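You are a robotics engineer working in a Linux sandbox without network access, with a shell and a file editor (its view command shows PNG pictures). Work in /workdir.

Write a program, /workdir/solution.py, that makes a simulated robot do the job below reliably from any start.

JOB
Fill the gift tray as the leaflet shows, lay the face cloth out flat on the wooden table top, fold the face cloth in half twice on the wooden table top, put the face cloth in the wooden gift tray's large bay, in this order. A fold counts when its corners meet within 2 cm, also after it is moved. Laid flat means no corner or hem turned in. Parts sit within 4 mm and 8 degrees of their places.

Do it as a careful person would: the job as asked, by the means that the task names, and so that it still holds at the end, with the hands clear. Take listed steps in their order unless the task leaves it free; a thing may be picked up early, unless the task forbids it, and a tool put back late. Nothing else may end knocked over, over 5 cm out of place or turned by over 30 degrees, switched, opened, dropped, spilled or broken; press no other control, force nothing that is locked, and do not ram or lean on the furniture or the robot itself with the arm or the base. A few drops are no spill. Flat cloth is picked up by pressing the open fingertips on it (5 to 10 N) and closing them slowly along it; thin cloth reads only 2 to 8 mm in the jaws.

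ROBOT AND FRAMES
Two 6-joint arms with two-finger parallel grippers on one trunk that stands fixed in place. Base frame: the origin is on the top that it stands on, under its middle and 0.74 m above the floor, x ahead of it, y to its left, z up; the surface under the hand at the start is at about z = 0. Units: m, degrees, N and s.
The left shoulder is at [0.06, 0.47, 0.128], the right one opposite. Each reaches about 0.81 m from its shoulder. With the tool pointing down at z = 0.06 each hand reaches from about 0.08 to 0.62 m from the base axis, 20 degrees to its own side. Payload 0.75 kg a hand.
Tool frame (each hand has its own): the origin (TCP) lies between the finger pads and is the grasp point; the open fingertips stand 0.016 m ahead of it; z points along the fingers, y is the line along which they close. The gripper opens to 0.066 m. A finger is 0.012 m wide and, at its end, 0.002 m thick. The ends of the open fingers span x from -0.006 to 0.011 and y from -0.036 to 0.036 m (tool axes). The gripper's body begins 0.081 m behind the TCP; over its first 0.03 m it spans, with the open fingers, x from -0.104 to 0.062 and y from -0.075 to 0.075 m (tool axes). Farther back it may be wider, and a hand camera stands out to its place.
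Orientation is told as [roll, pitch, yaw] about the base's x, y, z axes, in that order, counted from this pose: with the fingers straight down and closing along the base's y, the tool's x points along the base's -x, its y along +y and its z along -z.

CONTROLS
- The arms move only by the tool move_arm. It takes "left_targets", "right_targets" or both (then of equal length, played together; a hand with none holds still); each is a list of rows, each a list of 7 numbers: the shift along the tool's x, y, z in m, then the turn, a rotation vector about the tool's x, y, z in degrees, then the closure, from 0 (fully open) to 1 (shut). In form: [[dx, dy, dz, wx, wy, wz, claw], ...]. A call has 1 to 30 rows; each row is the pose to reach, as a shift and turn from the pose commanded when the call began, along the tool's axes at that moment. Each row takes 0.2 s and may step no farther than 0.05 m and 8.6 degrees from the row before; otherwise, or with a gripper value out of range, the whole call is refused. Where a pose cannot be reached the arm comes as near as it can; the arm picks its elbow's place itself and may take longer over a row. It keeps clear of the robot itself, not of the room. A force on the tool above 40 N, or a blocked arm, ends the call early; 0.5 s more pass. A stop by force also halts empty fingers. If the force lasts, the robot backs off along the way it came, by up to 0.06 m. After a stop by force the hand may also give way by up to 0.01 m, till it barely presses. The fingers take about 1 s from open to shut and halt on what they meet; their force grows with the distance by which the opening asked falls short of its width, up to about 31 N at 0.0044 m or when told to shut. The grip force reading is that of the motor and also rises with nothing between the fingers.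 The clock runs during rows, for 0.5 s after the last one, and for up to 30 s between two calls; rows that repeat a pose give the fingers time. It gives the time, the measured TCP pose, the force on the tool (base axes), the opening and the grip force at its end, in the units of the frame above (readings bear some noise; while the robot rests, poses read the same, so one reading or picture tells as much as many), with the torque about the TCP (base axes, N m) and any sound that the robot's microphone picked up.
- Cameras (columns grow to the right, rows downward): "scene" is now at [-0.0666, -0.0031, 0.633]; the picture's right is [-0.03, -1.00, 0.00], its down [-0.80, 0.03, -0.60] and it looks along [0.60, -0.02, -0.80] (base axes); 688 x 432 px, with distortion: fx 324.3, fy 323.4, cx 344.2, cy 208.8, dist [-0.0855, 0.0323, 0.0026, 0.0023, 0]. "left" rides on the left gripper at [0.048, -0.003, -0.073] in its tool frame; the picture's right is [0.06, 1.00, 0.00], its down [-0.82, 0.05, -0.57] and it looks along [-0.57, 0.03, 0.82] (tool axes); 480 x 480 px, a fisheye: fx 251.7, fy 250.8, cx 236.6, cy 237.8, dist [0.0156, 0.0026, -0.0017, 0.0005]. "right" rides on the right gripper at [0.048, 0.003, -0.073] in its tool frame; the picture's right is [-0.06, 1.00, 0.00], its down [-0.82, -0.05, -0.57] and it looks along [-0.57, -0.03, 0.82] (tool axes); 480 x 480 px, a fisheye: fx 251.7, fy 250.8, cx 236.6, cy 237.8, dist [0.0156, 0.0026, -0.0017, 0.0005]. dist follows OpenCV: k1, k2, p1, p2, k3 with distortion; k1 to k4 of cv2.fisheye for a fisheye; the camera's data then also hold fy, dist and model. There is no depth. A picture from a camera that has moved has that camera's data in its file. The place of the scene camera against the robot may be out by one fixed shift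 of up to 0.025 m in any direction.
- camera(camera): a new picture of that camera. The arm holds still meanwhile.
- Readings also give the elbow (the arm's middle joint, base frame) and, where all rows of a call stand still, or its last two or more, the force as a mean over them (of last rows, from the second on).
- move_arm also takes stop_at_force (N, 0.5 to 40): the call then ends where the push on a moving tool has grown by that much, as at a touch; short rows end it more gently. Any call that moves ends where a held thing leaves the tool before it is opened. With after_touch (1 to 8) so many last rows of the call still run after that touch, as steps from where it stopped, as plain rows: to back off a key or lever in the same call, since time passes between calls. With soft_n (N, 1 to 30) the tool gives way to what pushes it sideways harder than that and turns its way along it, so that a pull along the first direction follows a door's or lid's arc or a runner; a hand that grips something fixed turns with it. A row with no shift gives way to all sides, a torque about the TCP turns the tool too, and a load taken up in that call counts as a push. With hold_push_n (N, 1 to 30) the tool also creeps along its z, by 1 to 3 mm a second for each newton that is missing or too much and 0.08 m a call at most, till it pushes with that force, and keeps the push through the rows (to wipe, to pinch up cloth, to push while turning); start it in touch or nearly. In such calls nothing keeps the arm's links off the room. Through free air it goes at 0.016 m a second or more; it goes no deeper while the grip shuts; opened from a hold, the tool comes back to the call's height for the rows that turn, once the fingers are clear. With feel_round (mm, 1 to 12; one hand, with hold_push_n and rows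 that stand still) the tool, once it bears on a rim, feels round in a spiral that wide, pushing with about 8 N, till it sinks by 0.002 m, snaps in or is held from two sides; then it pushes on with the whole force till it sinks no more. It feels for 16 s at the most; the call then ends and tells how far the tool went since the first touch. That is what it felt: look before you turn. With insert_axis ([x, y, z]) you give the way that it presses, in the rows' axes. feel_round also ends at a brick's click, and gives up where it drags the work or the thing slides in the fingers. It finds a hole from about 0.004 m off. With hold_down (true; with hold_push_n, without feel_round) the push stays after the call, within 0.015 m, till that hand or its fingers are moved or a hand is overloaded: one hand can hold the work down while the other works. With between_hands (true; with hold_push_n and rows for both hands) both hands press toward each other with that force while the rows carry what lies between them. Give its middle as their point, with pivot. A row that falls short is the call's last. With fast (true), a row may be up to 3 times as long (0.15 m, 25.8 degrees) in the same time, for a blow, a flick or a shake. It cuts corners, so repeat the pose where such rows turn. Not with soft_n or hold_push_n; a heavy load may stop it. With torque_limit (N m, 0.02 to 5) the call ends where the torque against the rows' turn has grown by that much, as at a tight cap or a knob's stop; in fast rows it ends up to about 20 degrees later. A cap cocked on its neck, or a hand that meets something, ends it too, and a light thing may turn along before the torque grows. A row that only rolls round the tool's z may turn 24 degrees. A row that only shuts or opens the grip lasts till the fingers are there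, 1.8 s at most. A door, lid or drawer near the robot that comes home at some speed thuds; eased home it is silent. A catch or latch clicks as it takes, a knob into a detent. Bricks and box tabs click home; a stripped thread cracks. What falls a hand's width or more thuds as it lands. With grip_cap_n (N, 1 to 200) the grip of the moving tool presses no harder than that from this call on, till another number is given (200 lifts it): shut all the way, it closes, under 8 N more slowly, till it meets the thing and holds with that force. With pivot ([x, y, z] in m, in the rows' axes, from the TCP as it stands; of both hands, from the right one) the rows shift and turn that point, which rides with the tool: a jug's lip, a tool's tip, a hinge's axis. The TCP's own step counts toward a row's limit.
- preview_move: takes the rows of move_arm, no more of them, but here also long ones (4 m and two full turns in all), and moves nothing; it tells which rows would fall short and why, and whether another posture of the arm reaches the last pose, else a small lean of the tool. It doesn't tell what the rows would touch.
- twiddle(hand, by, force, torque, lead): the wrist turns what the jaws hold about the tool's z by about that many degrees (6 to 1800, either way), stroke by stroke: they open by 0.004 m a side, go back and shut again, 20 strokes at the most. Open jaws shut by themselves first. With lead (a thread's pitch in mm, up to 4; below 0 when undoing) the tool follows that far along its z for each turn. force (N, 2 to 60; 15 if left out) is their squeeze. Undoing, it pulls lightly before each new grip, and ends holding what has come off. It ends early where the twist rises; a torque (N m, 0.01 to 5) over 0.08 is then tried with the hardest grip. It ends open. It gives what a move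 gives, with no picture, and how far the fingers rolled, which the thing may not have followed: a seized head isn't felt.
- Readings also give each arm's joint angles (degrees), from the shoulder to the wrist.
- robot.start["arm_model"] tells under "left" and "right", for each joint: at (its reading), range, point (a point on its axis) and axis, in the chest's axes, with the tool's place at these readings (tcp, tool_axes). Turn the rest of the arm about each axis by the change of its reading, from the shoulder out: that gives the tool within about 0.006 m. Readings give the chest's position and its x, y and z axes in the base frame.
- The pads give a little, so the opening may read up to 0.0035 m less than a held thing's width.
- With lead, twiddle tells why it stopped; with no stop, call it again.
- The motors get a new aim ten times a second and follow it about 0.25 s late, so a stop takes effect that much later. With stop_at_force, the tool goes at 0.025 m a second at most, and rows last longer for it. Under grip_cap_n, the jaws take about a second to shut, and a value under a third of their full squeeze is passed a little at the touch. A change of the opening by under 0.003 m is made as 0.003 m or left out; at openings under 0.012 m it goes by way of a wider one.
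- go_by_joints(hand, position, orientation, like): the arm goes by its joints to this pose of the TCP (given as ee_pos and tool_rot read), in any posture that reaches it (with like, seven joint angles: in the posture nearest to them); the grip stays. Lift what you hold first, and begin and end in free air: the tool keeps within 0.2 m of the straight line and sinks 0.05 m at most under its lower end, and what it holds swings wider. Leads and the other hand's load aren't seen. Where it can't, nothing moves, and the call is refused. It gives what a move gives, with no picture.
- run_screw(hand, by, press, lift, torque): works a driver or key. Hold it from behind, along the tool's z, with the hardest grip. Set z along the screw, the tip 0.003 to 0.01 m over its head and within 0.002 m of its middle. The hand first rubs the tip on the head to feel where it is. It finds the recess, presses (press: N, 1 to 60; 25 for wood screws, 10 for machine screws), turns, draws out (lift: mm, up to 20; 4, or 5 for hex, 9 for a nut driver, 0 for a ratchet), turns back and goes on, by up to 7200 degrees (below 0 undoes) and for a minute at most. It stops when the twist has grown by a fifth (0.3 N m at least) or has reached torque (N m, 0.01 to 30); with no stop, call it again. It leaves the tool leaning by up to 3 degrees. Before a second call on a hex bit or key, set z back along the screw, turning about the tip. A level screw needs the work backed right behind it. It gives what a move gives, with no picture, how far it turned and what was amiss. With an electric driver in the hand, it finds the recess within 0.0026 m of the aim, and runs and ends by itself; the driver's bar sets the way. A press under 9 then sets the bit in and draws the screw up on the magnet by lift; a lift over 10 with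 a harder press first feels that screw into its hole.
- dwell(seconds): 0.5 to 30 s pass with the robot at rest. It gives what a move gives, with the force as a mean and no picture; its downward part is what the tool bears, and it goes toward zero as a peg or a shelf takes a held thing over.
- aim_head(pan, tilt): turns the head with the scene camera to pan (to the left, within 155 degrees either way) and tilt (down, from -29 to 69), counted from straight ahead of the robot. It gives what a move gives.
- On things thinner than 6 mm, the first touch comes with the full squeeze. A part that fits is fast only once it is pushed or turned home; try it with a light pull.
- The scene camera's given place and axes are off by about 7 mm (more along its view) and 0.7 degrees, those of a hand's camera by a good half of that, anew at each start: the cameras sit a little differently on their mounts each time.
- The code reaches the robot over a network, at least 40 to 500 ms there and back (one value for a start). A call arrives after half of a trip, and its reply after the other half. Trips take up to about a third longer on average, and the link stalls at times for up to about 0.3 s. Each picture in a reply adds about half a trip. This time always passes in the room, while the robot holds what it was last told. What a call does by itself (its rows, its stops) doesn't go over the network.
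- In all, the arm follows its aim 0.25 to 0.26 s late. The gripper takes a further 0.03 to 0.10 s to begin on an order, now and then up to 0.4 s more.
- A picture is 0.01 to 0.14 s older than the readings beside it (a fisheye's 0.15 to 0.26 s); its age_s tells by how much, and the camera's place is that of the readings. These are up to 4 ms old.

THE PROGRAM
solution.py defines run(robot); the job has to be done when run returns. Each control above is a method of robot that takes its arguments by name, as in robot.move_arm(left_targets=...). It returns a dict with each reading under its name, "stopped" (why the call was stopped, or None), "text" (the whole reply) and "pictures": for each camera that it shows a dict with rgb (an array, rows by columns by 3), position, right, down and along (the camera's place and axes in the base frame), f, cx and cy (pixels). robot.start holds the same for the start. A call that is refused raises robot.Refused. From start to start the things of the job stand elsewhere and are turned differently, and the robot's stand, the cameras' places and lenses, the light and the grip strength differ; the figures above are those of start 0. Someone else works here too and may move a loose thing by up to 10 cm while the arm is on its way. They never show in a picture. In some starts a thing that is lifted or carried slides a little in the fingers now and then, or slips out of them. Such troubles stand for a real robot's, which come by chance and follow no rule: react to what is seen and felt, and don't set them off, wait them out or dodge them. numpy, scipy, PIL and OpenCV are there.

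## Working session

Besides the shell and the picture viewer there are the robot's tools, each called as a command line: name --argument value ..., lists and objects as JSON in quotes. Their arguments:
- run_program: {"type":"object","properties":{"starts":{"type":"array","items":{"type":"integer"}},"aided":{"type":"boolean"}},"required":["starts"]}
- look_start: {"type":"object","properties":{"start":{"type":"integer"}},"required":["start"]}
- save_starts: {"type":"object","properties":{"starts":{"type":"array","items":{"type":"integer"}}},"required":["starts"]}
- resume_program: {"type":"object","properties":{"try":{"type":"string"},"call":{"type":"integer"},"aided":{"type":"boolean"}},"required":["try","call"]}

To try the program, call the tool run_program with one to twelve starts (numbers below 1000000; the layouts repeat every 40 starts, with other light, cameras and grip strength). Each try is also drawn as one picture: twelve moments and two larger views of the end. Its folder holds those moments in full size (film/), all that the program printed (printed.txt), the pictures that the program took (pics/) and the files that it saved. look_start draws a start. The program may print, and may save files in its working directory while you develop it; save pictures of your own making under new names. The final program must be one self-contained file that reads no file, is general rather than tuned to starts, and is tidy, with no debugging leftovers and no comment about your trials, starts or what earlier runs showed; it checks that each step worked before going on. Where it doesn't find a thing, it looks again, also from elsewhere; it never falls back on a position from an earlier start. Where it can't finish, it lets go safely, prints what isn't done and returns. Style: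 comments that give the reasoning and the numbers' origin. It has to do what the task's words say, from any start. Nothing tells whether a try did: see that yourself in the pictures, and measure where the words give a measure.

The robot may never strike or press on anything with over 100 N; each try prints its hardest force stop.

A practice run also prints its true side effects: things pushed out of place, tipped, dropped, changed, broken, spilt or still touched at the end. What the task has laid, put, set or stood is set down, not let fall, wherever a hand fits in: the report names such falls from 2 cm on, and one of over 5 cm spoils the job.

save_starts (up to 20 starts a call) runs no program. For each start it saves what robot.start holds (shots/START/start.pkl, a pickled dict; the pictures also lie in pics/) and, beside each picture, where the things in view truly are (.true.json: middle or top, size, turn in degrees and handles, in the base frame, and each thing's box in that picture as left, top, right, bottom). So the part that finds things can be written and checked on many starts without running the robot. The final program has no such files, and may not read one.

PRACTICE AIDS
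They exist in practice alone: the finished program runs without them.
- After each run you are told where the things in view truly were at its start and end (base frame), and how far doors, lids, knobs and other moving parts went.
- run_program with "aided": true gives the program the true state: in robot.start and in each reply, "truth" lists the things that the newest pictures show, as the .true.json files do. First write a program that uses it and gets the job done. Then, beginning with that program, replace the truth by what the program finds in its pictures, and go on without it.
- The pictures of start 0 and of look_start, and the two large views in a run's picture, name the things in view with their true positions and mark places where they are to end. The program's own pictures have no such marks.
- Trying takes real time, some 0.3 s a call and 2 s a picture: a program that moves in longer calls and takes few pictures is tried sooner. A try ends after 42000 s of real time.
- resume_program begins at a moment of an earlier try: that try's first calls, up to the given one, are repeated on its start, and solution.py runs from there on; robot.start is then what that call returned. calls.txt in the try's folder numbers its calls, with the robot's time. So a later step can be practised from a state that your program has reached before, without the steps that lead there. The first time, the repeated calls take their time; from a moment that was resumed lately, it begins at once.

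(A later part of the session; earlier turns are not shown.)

View /workdir/tmp/m.png

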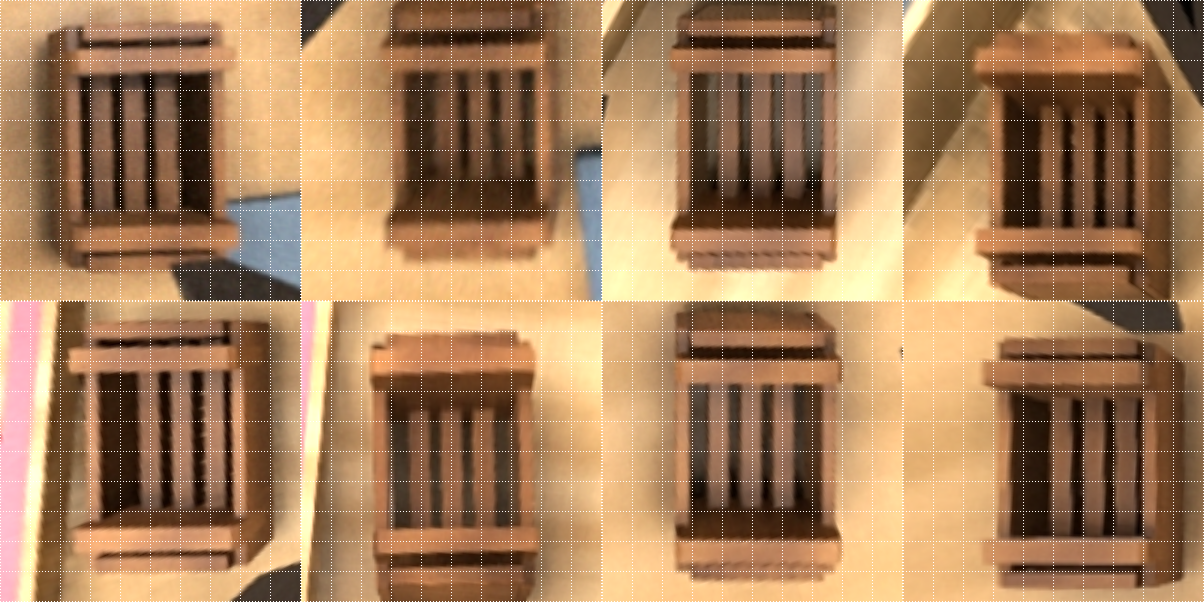

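```bash
cd /workdir && wc -l src/*.py && cat build.py
```

```text
   162 src/a_geom.py
   352 src/b_fit.py
    98 src/c_things.py
   286 src/d_arm.py
   108 src/dbgtools.py
   152 src/dev0.py
   119 src/e_cal.py
    20 src/exp.py
   448 src/f_parts.py
   158 src/g_outline.py
   371 src/h_cloth.py
    28 src/i_run.py
  2141 src/prog.py
  4443 total
"""python3 build.py dev [main.py] | final : joins src/[a-z]_*.py into solution.py"""
import sys,glob,re
mode=sys.argv[1]; out=[]
files=sorted(glob.glob('/workdir/src/[a-z]_*.py'))
for f in files:
    lines=[l for l in open(f).read().split('\n') if not re.match(r'from [a-z]_\w+ import \*',l)]
    if mode=='final': lines=[l for l in lines if not l.rstrip().endswith('#dbg')]
    out.append('\n'.join(lines).strip('\n'))
if mode=='dev':
    out.append(open('/workdir/src/dbgtools.py').read())
    open('/workdir/src/prog.py','w').write('\n\n\n'.join(out)+'\n')
    main=open(sys.argv[2]).read() if len(sys.argv)>2 else 'import prog\ndef run(robot):\n    prog.run(Spy(robot))\n'
    open('/workdir/solution.py','w').write("import sys; sys.path.insert(0,'/workdir/src'); sys.dont_write_bytecode=True\nfrom prog import *\n"+main)
else: open('/workdir/solution.py','w').write('\n\n\n'.join(out)+'\n')
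```

```bash
cd /workdir && cat src/a_geom.py src/b_fit.py
```

```text
import contextlib
import itertools

import cv2
import numpy as np
from scipy.optimize import least_squares
from scipy.spatial.transform import Rotation

# ----------------------------------------------------------------------------
# Geometry.  Poses are 4 x 4 matrices in the base frame; angles are degrees.
# ----------------------------------------------------------------------------
FINGERS_DOWN = np.diag([-1.0, 1.0, -1.0])     # tool axes at roll = pitch = yaw = 0
UP = np.array([0.0, 0.0, 1.0])


def vec(*values):
    return np.array(values, float)


def unit(v):
    v = np.asarray(v, float)
    return v / np.maximum(np.linalg.norm(v, axis=-1, keepdims=True), 1e-12)


def at(xy, z):
    return vec(xy[0], xy[1], z)


def heading(v):
    return float(np.degrees(np.arctan2(v[1], v[0])))


def toward(angle):
    return vec(np.cos(np.radians(angle)), np.sin(np.radians(angle)))


def wrap(angle, period=360.0):
    return (angle + period / 2) % period - period / 2


def turn(rotvec):
    return Rotation.from_rotvec(rotvec, degrees=True).as_matrix()


def rotvec_of(R):
    return Rotation.from_matrix(R).as_rotvec(degrees=True)


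def pose(p, R=None):
    T = np.eye(4)
    T[:3, 3] = p
    if R is not None:
        T[:3, :3] = R
    return T


def flat_pose(xy, z, yaw):
    return pose(at(xy, z), turn(UP * yaw))


def yaw_of(T):
    return heading(T[:2, 0])


def tilt_of(T):
    return float(np.degrees(np.arccos(np.clip(T[2, 2], -1, 1))))


def apply(T, points):
    return points @ T[:3, :3].T + T[:3, 3]


def nudged(T, d):
    """T shifted by d[:3] and turned about its own origin by d[3:], both in base axes."""
    return pose(T[:3, 3] + d[:3], turn(d[3:6]) @ T[:3, :3])


def offset(T, T0):
    """The d for which nudged(T0, d) is T."""
    return np.r_[T[:3, 3] - T0[:3, 3], rotvec_of(T[:3, :3] @ T0[:3, :3].T)]


def tool_axes(rpy):
    return Rotation.from_euler('xyz', rpy, degrees=True).as_matrix() @ FINGERS_DOWN


def down(yaw, lean=0.0, lean_heading=0.0):
    """Tool axes with the fingers down, their tips swung by `lean` toward a heading."""
    return turn(lean * at(toward(lean_heading - 90), 0)) @ tool_axes([0, 0, yaw])


# ----------------------------------------------------------------------------
# Pictures
# ----------------------------------------------------------------------------
def tints(rgb):
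    """Redness and blueness (logs of the ratios to green, blind to shade) and the light."""
    rgb = rgb + 4
    return np.log(rgb[..., 0] / rgb[..., 1]), np.log(rgb[..., 2] / rgb[..., 1]), rgb.max(-1)


class View:
    """One picture with its lens and the pose of its camera."""

    def __init__(self, picture):
        self.rgb = np.asarray(picture['rgb'], np.float32)
        axes = np.column_stack([picture['right'], picture['down'], picture['along']])
        self.told = pose(picture['position'], Rotation.from_matrix(axes).as_matrix())
        self.T = self.told.copy()
        self.focal = vec(picture['f'], picture.get('fy', picture['f']))
        self.centre = vec(picture['cx'], picture['cy'])
        self.K = np.array([[self.focal[0], 0, self.centre[0]],
                           [0, self.focal[1], self.centre[1]], [0, 0, 1]])
        self.fisheye = 'fish' in str(picture.get('model'))
        self.dist = vec(*picture.get('dist', [0] * 5))
        self.fingers = []       # those of the hand that carries the camera, as part of a scene

    def project(self, points, T=None):
        """Pixels of base-frame points (far outside the picture if behind the lens)."""
        T = self.T if T is None else T
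        c = (points - T[:3, 3]) @ T[:3, :3]
        xy, z = c[..., :2], c[..., 2:]
        if self.fisheye:
            r = np.maximum(np.linalg.norm(xy, axis=-1, keepdims=True), 1e-9)
            a = np.minimum(np.arctan2(r, z), 1.5)
            m = xy / r * a * np.polyval([*self.dist[3::-1], 1], a * a)
        else:
            k1, k2, p1, p2, k3 = self.dist
            xy = np.clip(xy / np.maximum(z, 1e-6), -1.6, 1.6)
            x, y = xy[..., :1], xy[..., 1:]
            r2 = x * x + y * y
            m = xy * np.polyval([k3, k2, k1, 1], r2) + np.concatenate(
                [2 * p1 * x * y + p2 * (r2 + 2 * x * x), p1 * (r2 + 2 * y * y) + 2 * p2 * x * y], -1)
        return m * self.focal + self.centre

    def rays(self, pixels):
        """Unit directions of pixels in the base frame."""
        pixels = np.asarray(pixels, float).reshape(-1, 1, 2)
        undistort = cv2.fisheye.undistortPoints if self.fisheye else cv2.undistortPoints
        m = undistort(pixels, self.K, self.dist)[:, 0] if len(pixels) else pixels[:, 0]
        return unit(np.column_stack([m, np.ones(len(m))])) @ self.T[:3, :3].T

    def on_level(self, pixels, z):
        """Where the pixels' rays meet the level plane at height z."""
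        d, c = self.rays(pixels), self.T[:3, 3]
        return c + d * ((z - c[2]) / np.minimum(d[:, 2:], -1e-3))

    def shows(self, pixels, margin=4):
        h, w = self.rgb.shape[:2]
        u, v = pixels[..., 0], pixels[..., 1]
        inside = (u > margin) & (v > margin) & (u < w - 1 - margin) & (v < h - 1 - margin)
        if self.fisheye:        # the lens's image circle ends 1.07 rad off its axis
            inside &= np.linalg.norm((pixels - self.centre) / self.focal, axis=-1) < 1.05
        return inside

    def sample(self, pixels, image=None):
        image = self.rgb if image is None else image
        pixels = pixels.astype(np.float32)
        return cv2.remap(image, pixels[..., 0], pixels[..., 1], cv2.INTER_LINEAR,
                         borderMode=cv2.BORDER_REPLICATE)

    def mask(self, test):
        return test(*tints(cv2.GaussianBlur(self.rgb, (0, 0), 0.8))).astype(np.uint8)
from a_geom import *
# ----------------------------------------------------------------------------
# Fitting solid models to a picture.  A model's edges are projected, the colour
# step that each should show is predicted by casting a ray on either side of
# it, and the pose is moved till the predicted steps lie on the seen ones.
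# ----------------------------------------------------------------------------
WOOD = vec(185, 146, 100)       # the table top; every picture is balanced to this colour
HAZE = 10                       # added before taking a hue, so that the noise of near-black has none
MIDDLE_HEIGHTS = 0.008, 0.082   # of a fallen part, on the bare table or on top of the soap, with 5 mm of margin
SIDE_SHADE = 0.62               # upright faces get about this share of the light on level ones


class Solid:
    """A convex block between two level outlines (counter-clockwise), maybe with holes."""

    def __init__(self, foot, z0, z1, colour, top=None, holes=()):
        top = foot if top is None else top
        self.low = np.column_stack([foot, np.full(len(foot), z0)])
        self.high = np.column_stack([top, np.full(len(top), z1)])
        sides = unit(np.cross(np.roll(self.low, -1, 0) - self.low, self.high - self.low))
        self.normals = np.vstack([sides, UP, -UP])
        self.levels = np.r_[np.sum(sides * self.low, 1), z1, -z0]
        self.colour, self.holes = vec(*colour), holes

    def span(self, origin, dirs):
        """Where rays enter and leave the block, and the faces there."""
        slope = dirs @ self.normals.T
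        t = (self.levels - self.normals @ origin) / np.where(np.abs(slope) < 1e-9, 1e-9, slope)
        t_in, t_out = np.where(slope < 0, t, -9), np.where(slope >= 0, t, 9)
        return t_in.max(1), t_out.min(1), t_in.argmax(1), t_out.argmin(1)

    def hit(self, origin, dirs):
        """Range to the block along each ray (inf for a miss) and the upward part of the face hit."""
        t_in, t_out, face, _ = self.span(origin, dirs)
        up = self.normals[face, 2]
        for hole in self.holes:
            h_in, h_out, _, h_face = hole.span(origin, dirs)
            through = (h_in < t_in + 1e-6) & (h_out > t_in)
            t_in, up = np.where(through, h_out, t_in), np.where(through, -hole.normals[h_face, 2], up)
        return np.where((t_in < t_out - 1e-6) & (t_in > 0), t_in, np.inf), up

    def gaps(self, points):
        """About how far each point is outside the block; its holes are open at the top."""
        gaps = (points @ self.normals.T - self.levels).max(1)
        for hole in self.holes:
            gaps = np.maximum(gaps, -np.delete(points @ hole.normals.T - hole.levels, -2, 1).max(1))
        return gaps

    def edges(self):
        pairs = [(ring, np.roll(ring, -1, 0)) for ring in (self.low, self.high)] + [(self.low, self.high)]
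        own = np.concatenate([np.stack(pair, 1) for pair in pairs])
        return np.concatenate([own] + [hole.edges() for hole in self.holes])


def rectangle(x0, x1, y0, y1):
    return vec([x0, y0], [x1, y0], [x1, y1], [x0, y1])


def centred(size_x, size_y, x=0.0, y=0.0):
    return rectangle(x - size_x / 2, x + size_x / 2, y - size_y / 2, y + size_y / 2)


def circle(radius, x=0.0, y=0.0):
    return np.array([radius * toward(a) + (x, y) for a in range(0, 360, 10)])


class Model:
    """Solids in one frame, with points spread along their edges.

    It is recognised by the patch of colour that passes the test `own`; that patch lies
    within `radius` of the point `pivot`.
    """

    def __init__(self, solids, spacing=0.003, own=None, pivot=(0, 0, 0), radius=0.1):
        self.solids, self.own, self.pivot, self.radius = solids, own, vec(*pivot), radius
        points, tangents = [], []
        for a, b in np.concatenate([s.edges() for s in solids]):
            n = max(1, round(np.linalg.norm(b - a) / spacing))
            points.append(a + (np.arange(n)[:, None] + 0.5) / n * (b - a))
            tangents.append(np.tile(unit(b - a), (n, 1)))
        self.points, self.tangents = np.concatenate(points), np.concatenate(tangents)


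def balance(view):
    """Scales the picture's channels so that the table has its standard colour."""
    h, w = view.rgb.shape[:2]
    pixels = np.mgrid[8:w:8, 8:h:8].reshape(2, -1).T
    pixels = pixels[view.shows(pixels)]
    spots = view.on_level(pixels, 0.0)
    colours = view.rgb[pixels[:, 1], pixels[:, 0]] + 1
    red, blue = np.log(colours[:, 0] / colours[:, 1]), np.log(colours[:, 2] / colours[:, 1])
    wood = (spots[:, 0] < 0.8) & (red > 0.1) & (red < 0.4) & (blue < -0.22) & (colours[:, 1] > 60)
    if wood.sum() > 40:
        view.rgb = view.rgb * (WOOD / np.median(colours[wood], 0)).astype(np.float32)
    return view


def render(view, scene, pixels):
    """Expected colour (zero where unknown) and range at the pixels for a scene of (model, pose) pairs."""
    dirs = view.rays(pixels)
    ranges, colours = np.full(len(dirs), np.inf), np.zeros((len(dirs), 3))
    for model, T in scene:
        origin, local = (view.T[:3, 3] - T[:3, 3]) @ T[:3, :3], dirs @ T[:3, :3]
        for solid in model.solids:
            t, up = solid.hit(origin, local)
            nearer = t < ranges - 1e-5
            ranges[nearer] = t[nearer]
            colours[nearer] = solid.colour * np.where(up[nearer, None] > 0.9, 1.0, SIDE_SHADE)
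    return colours, ranges


def looks(rgb):
    """Hue and a little of the brightness: shadows change the latter, so it counts less."""
    return np.concatenate([unit(rgb + HAZE), 0.12 * np.log(rgb.sum(-1, keepdims=True) + 3 * HAZE)], -1)


def visible_edges(view, scene):
    """The edge points of the scene's first model that should show as a clean step.

    Gives them with their pixels, normals in the picture, and the looks of both sides;
    the first side is always a known surface, the second is nan if it is not.
    """
    model, T = scene[0]
    points = apply(T, model.points)
    pixels = view.project(points)
    along = view.project(points + 0.001 * model.tangents @ T[:3, :3].T) - pixels
    distance = np.linalg.norm(points - view.T[:3, 3], axis=1)
    # Edges that point nearly at the camera have no clear direction in the picture.
    keep = view.shows(pixels, 6) & (np.linalg.norm(along, axis=1) * distance > 0.0003 * view.focal[0])
    points, pixels, distance = model.points[keep], pixels[keep], distance[keep]
    normal = unit(along[keep])[:, ::-1] * (1, -1)
    colours, ranges = render(view, scene, np.concatenate([pixels + k * normal for k in (-0.1, 0.1, -1.5, 1.5)]))
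    sides, ranges = looks(colours).reshape(4, -1, 4), ranges.reshape(4, -1)
    step, beyond = sides[1] - sides[0], np.abs(sides[:2] - sides[2:]).max(0)
    # No second step may lie within the blur's width; beside a step in hue, one in shade does no harm.
    in_hue = np.linalg.norm(step[:, :3], axis=1) > 0.05
    alone = (beyond[:, :3].max(1) < 0.025) & (in_hue | (beyond[:, 3] < 0.01))
    keep = (np.abs(ranges[:2].min(0) - distance) < 0.0015) & (np.linalg.norm(step, axis=1) > 0.03) & alone
    sides = np.where(colours.reshape(4, -1, 3)[:2].any(-1, keepdims=True), sides[:2], np.nan)
    flip = np.isnan(sides[0, :, :1])
    normal, sides = np.where(flip, -normal, normal), np.where(flip, sides[::-1], sides)
    return points[keep], pixels[keep], normal[keep], sides[0, keep], sides[1, keep]


def find_edges(view, scene, reach):
    """Looks up to `reach` pixels across each visible edge point for the step that it should make.

    Gives the model's points, their normals, the pixels found (nan for none) and weights.
    """
    points, pixels, normal, first, second = visible_edges(view, scene)
    if not len(points):
        return points, normal, pixels, np.zeros(0)
    ks = np.arange(-reach - 2.5, reach + 2.6, 0.5)
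    line = pixels[:, None] + ks[:, None] * normal[:, None]
    along = normal[:, None, ::-1] * (1, -1)
    profile = np.mean([view.sample(line + k * along) for k in (-1.5, 0, 1.5)], 0)
    # Steps are peaks of the colour's change, its grey part turned down.
    change = profile[:, 6:-2] - profile[:, 2:-6]
    change = np.linalg.norm(change - 0.6 * change.mean(-1, keepdims=True), axis=-1)
    peak = (change[:, 1:-1] >= change[:, :-2]) & (change[:, 1:-1] > change[:, 2:])
    ks, seen = ks[5:-5], looks(profile)
    before, after, first, second = seen[:, 1:-9], seen[:, 9:-1], first[:, None], second[:, None]
    # Of several steps the best is the one that goes the expected way between the expected colours.
    # Against an unknown background any step away from the thing's own colour will do.
    off_before = np.linalg.norm(before - first, axis=-1)
    known = np.sum((after - before) * (second - first), -1) / np.sum((second - first) ** 2, -1)
    unknown = (np.linalg.norm(after - first, axis=-1) - off_before) / 0.1
    off_after = np.linalg.norm(after - second, axis=-1)
    score = np.clip(np.where(np.isnan(known), unknown, known), 0, 1) * peak * np.exp(
        -((off_before + np.where(np.isnan(known), off_before, off_after)) / 0.3) ** 2 - 0.5 * (ks / (reach + 1)) ** 2)
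    best, rows = score.argmax(1), np.arange(len(score))
    a, b, c = (change[rows, best + k] for k in range(3))
    found = pixels + (ks[best] + 0.25 * (a - c) / np.minimum(a - 2 * b + c, -1e-6))[:, None] * normal
    found[score[rows, best] < 0.15] = np.nan
    return points, normal, found, np.minimum(b / 25, 1) * np.sqrt(score[rows, best])


def fit(views, arrange, spread, reaches, start=0.0):
    """Finds the parameters x for which arrange(x), a (camera pose, scene) for each view, matches the pictures.

    The edges of each scene's first entry are used, sought within each of `reaches` in turn.
    x is drawn toward zero with the standard deviations `spread`.  Gives x, and for each
    view the share and number of the visible edge points that are met within a pixel.
    """
    spread = np.asarray(spread, float)
    z = start / spread
    for reach in reaches:
        edges = []
        for view, (camera, scene) in zip(views, arrange(z * spread)):
            view.T = camera
            edges.append(find_edges(view, scene, reach))
        # Neighbouring points err alike, so no picture counts for more than 150 of them.
        weight = np.concatenate([w * np.sqrt(150 / max(len(w), 150)) for _, _, _, w in edges])

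        def gaps(z):
            return [np.sum((view.project(apply(scene[0][1], points), camera) - found) * normal, 1)
                    for view, (camera, scene), (points, normal, found, _) in zip(views, arrange(z * spread), edges)]

        def residuals(z):       # Cauchy's loss: a wrong edge far off pulls little
            g, scale = np.nan_to_num(np.concatenate(gaps(z))), reach / 4
            return np.r_[weight * np.sign(g) * scale * np.sqrt(np.log1p((g / scale) ** 2)), 0.5 * z]

        z = least_squares(residuals, z, method='lm', max_nfev=10 * (len(z) + 1)).x
    for view, (camera, _) in zip(views, arrange(z * spread)):
        view.T = camera
    met = [np.abs(np.nan_to_num(g, nan=9)) < 1 for g in gaps(z)]
    return z * spread, [(m.sum() / max(len(m), 1), int(m.sum())) for m in met]


def fit_pose(view, model, T, rest, shift, tilt, spin, reaches=(8, 5, 3, 2)):
    """The model's pose near T, with the share and number of its edge points that are met.

    shift (m), tilt and spin (degrees) say how far off T may be; `rest` is the rest of the scene.
    """
    camera, pivot, back = view.T, pose(model.pivot), pose(-model.pivot)

    def placed(x):
        return nudged(T @ pivot, x) @ back

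    x, [met] = fit([view], lambda x: [(camera, [(model, placed(x))] + rest)],
                   [*np.broadcast_to(shift, 3), tilt, tilt, spin], reaches)
    return (placed(x), *met)


def match(view, model, poses, rest, reach):
    """Coarse search: draws the model in each pose and slides the patch of its own colour
    `reach` pixels around.  The poses share one pivot.  Gives them slid home, the best first."""
    pivot = apply(poses[0], model.pivot)
    middle = view.project(pivot)
    half = model.radius * view.focal[0] / np.linalg.norm(pivot - view.T[:3, 3])
    cell = max(1.0, half / 24)

    def grid(cells):
        return middle + cell * np.stack(np.meshgrid(*[np.arange(-cells, cells + 1)] * 2), -1)

    n, m = int(half / cell), int(reach / cell) + 1

    def drawn(scene, cells):
        colours, _ = render(view, scene, grid(cells).reshape(-1, 2))
        return model.own(*tints(colours)).reshape(2 * cells + 1, -1).astype(np.float32)

    seen = view.sample(grid(n + m), cv2.GaussianBlur(view.mask(model.own).astype(np.float32), (0, 0), 0.4 * cell))
    seen *= 1 - cv2.dilate(drawn(rest, n + m), np.ones((3, 3)))     # known things of a like colour
    results = []
    for T in poses:
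        patch = cv2.GaussianBlur(drawn([(model, T)], n), (0, 0), 0.6)
        _, score, _, place = cv2.minMaxLoc(cv2.matchTemplate(seen, patch - 0.3 * cv2.dilate(
            patch, np.ones((7, 7))), cv2.TM_CCORR))
        moved = view.on_level(middle + cell * (vec(*place) - m), pivot[2])[0]
        results.append((-score / np.sqrt(patch.sum() + 1), pose(moved - pivot) @ T))
    return [T for _, T in sorted(results, key=lambda r: r[0])]


def blobs(view, mask, z, smallest, largest):
    """The outlines (n x 2, on the level z) of the mask's patches within an area range, largest first."""
    mask = cv2.morphologyEx(cv2.morphologyEx(mask, cv2.MORPH_CLOSE, np.ones((3, 3))), cv2.MORPH_OPEN, np.ones((3, 3)))
    found = []
    for contour in cv2.findContours(mask, cv2.RETR_EXTERNAL, cv2.CHAIN_APPROX_NONE)[0]:
        if len(contour) > 12:
            outline = view.on_level(contour[:, 0], z)[:, :2].astype(np.float32)
            if smallest < cv2.contourArea(outline) < largest:
                found.append(outline)
    return sorted(found, key=cv2.contourArea, reverse=True)


class Skin:
    """A block's surface as points 5 mm apart, each with the colour test that it should pass.

    Matching these to several pictures is coarser than fitting edges, but needs no first guess
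    of the attitude, so it finds a thing that has tumbled.  Points count from the block's middle.
    """

    def __init__(self, solid, tests, is_second=lambda x, y, z: x != x, shiny=False):
        self.middle = (solid.low.mean(0) + solid.high.mean(0)) / 2
        grid = 0.005 * (np.mgrid[-10:10, -10:10, -10:10].reshape(3, -1).T + 0.5)
        heights = (grid + self.middle) @ solid.normals.T - solid.levels
        shell = np.abs(heights.max(1)) < 0.0025
        self.normals = solid.normals[heights.argmax(1)][shell]
        self.points = grid[shell] - heights.max(1)[shell, None] * self.normals
        self.tests, self.kinds, self.shiny = tests, is_second(*self.points.T).astype(int), shiny

    def evidence(self, view, scene):
        """Half-size maps: for each test +1 where it passes, -1 where it fails and 0 where that tells
        nothing (in the dark, or on a known thing of that colour); last the range to the known scene."""
        pixels = np.mgrid[:view.rgb.shape[1]:2, :view.rgb.shape[0]:2].T
        colours, ranges = render(view, scene, pixels.reshape(-1, 2))
        lit = view.shows(pixels) & (view.rgb[::2, ::2].max(-1) > 45)
        layers = []
        for test in self.tests:
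            known = test(*tints(colours)).reshape(lit.shape).astype(np.uint8)
            layer = np.where(view.mask(test)[::2, ::2], 1.0 - cv2.dilate(known, np.ones((3, 3))), -1.0 * lit)
            layers.append(cv2.GaussianBlur(layer, (0, 0), 0.7))
        return np.dstack(layers + [np.minimum(ranges, 9).reshape(lit.shape)]).astype(np.float32)

    def patches(self, view, scene):
        """Where over the table the view shows patches of the block's colours and of about its size."""
        own = cv2.resize(self.evidence(view, scene)[..., :-1].max(-1), view.rgb.shape[1::-1]) > 0.2
        return [patch.mean(0) for patch in blobs(view, own.astype(np.uint8), np.mean(MIDDLE_HEIGHTS), 0.0002, 0.014)]

    def score(self, views, maps, places, turns):
        """For each pose, the sum of the evidence over the points that show, and the sum's upper limit."""
        R = turns.as_matrix().transpose(0, 2, 1)
        points, normals = self.points @ R + places[:, None], self.normals @ R
        total, limit = 0, 1e-9
        for view, image in zip(views, maps):
            sight = points - view.T[:3, 3]
            distance = np.linalg.norm(sight, axis=-1)
            facing = -np.sum(sight * normals, -1) / distance
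            seen = view.sample(view.project(points) / 2, image)
            weight = np.maximum(facing, 0) * (distance < seen[..., -1] + 0.003) * (distance.mean() / distance) ** 2
            if self.shiny:      # bare metal looks grey only where it mirrors the room, not the table
                weight *= (self.kinds > 0) | (sight[..., 2] / distance + 2 * facing * normals[..., 2] > 0.15)
            total += np.sum(weight * seen[:, np.arange(len(self.kinds)), self.kinds], 1)
            limit += weight.sum(1)
        return total, limit

    def locate(self, views, scenes, xy):
        """The best pose near the first view's ray to a patch at xy, and how well it agrees (-1 to 1).

        Of many random poses the better ones climb on, each by the best of twelve shrinking random steps.
        """
        maps = [self.evidence(view, scene) for view, scene in zip(views, scenes)]
        random, around = np.random.RandomState(0), at(xy, np.mean(MIDDLE_HEIGHTS))
        ray = around - views[0].T[:3, 3]
        places = around + 0.033 * random.uniform(-1, 1, (3000, 3)) @ vec([1, 0, 0], [0, 1, 0], ray / ray[2])
        turns = Rotation.from_quat(random.normal(size=(3000, 4)))
        for k, count in enumerate(np.geomspace(80, 4, 28).astype(int)):
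            places[:, 2] = np.clip(places[:, 2], *MIDDLE_HEIGHTS)       # the leaflet's pictures are higher up
            total, limit = self.score(views, maps, places, turns)
            best = total.reshape(-1, 12).argmax(1) + np.arange(0, len(total), 12)
            best = np.repeat(best[np.argsort(-total[best])[:count]], 12)
            step = random.normal(0, 0.89 ** k, (len(best), 6))
            step[::12] = 0
            places, turns = places[best] + 0.008 * step[:, :3], Rotation.from_rotvec(0.35 * step[:, 3:]) * turns[best]
        T = pose(places[0], turns[0].as_matrix())
        flipped = T @ pose(np.zeros(3), turn([180, 0, 0]))
        T = max(T, flipped, key=lambda T: sum(self.print_shown(*pair, T) for pair in zip(views, scenes)))
        return T @ pose(-self.middle), total[best[0]] / max(limit[best[0]], 0.3 * len(self.points))

    def print_shown(self, view, scene, T):
        """How well a close view shows the middle of the top face; negative if that is plain.

        Print or slats make the brightness vary by a tenth or more within 3 mm, a plain face by a fiftieth.
        """
        patch = 0.001 * np.mgrid[-12:13, -9:10].T
        points = apply(T, np.insert(patch, 2, self.points[:, 2].max(), -1))
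        pixels, sight = view.project(points), points.mean((0, 1)) - view.T[:3, 3]
        clear = np.mean(render(view, scene, pixels.reshape(-1, 2))[1] > np.linalg.norm(sight))
        light = np.log(view.sample(pixels)[..., 1] + HAZE)
        contrast = np.std(cv2.GaussianBlur(light, (0, 0), 0.6) - cv2.GaussianBlur(light, (0, 0), 3))
        if view.fisheye and -unit(sight) @ T[:3, 2] > 0.15: log('    print %.3f facing %.2f clear %.2f' % (contrast, -unit(sight) @ T[:3, 2], clear))  #dbg
        return view.fisheye * max(-unit(sight) @ T[:3, 2] - 0.15, 0) * clear ** 4 * np.clip(contrast / 0.035 - 1, -1, 1)
```

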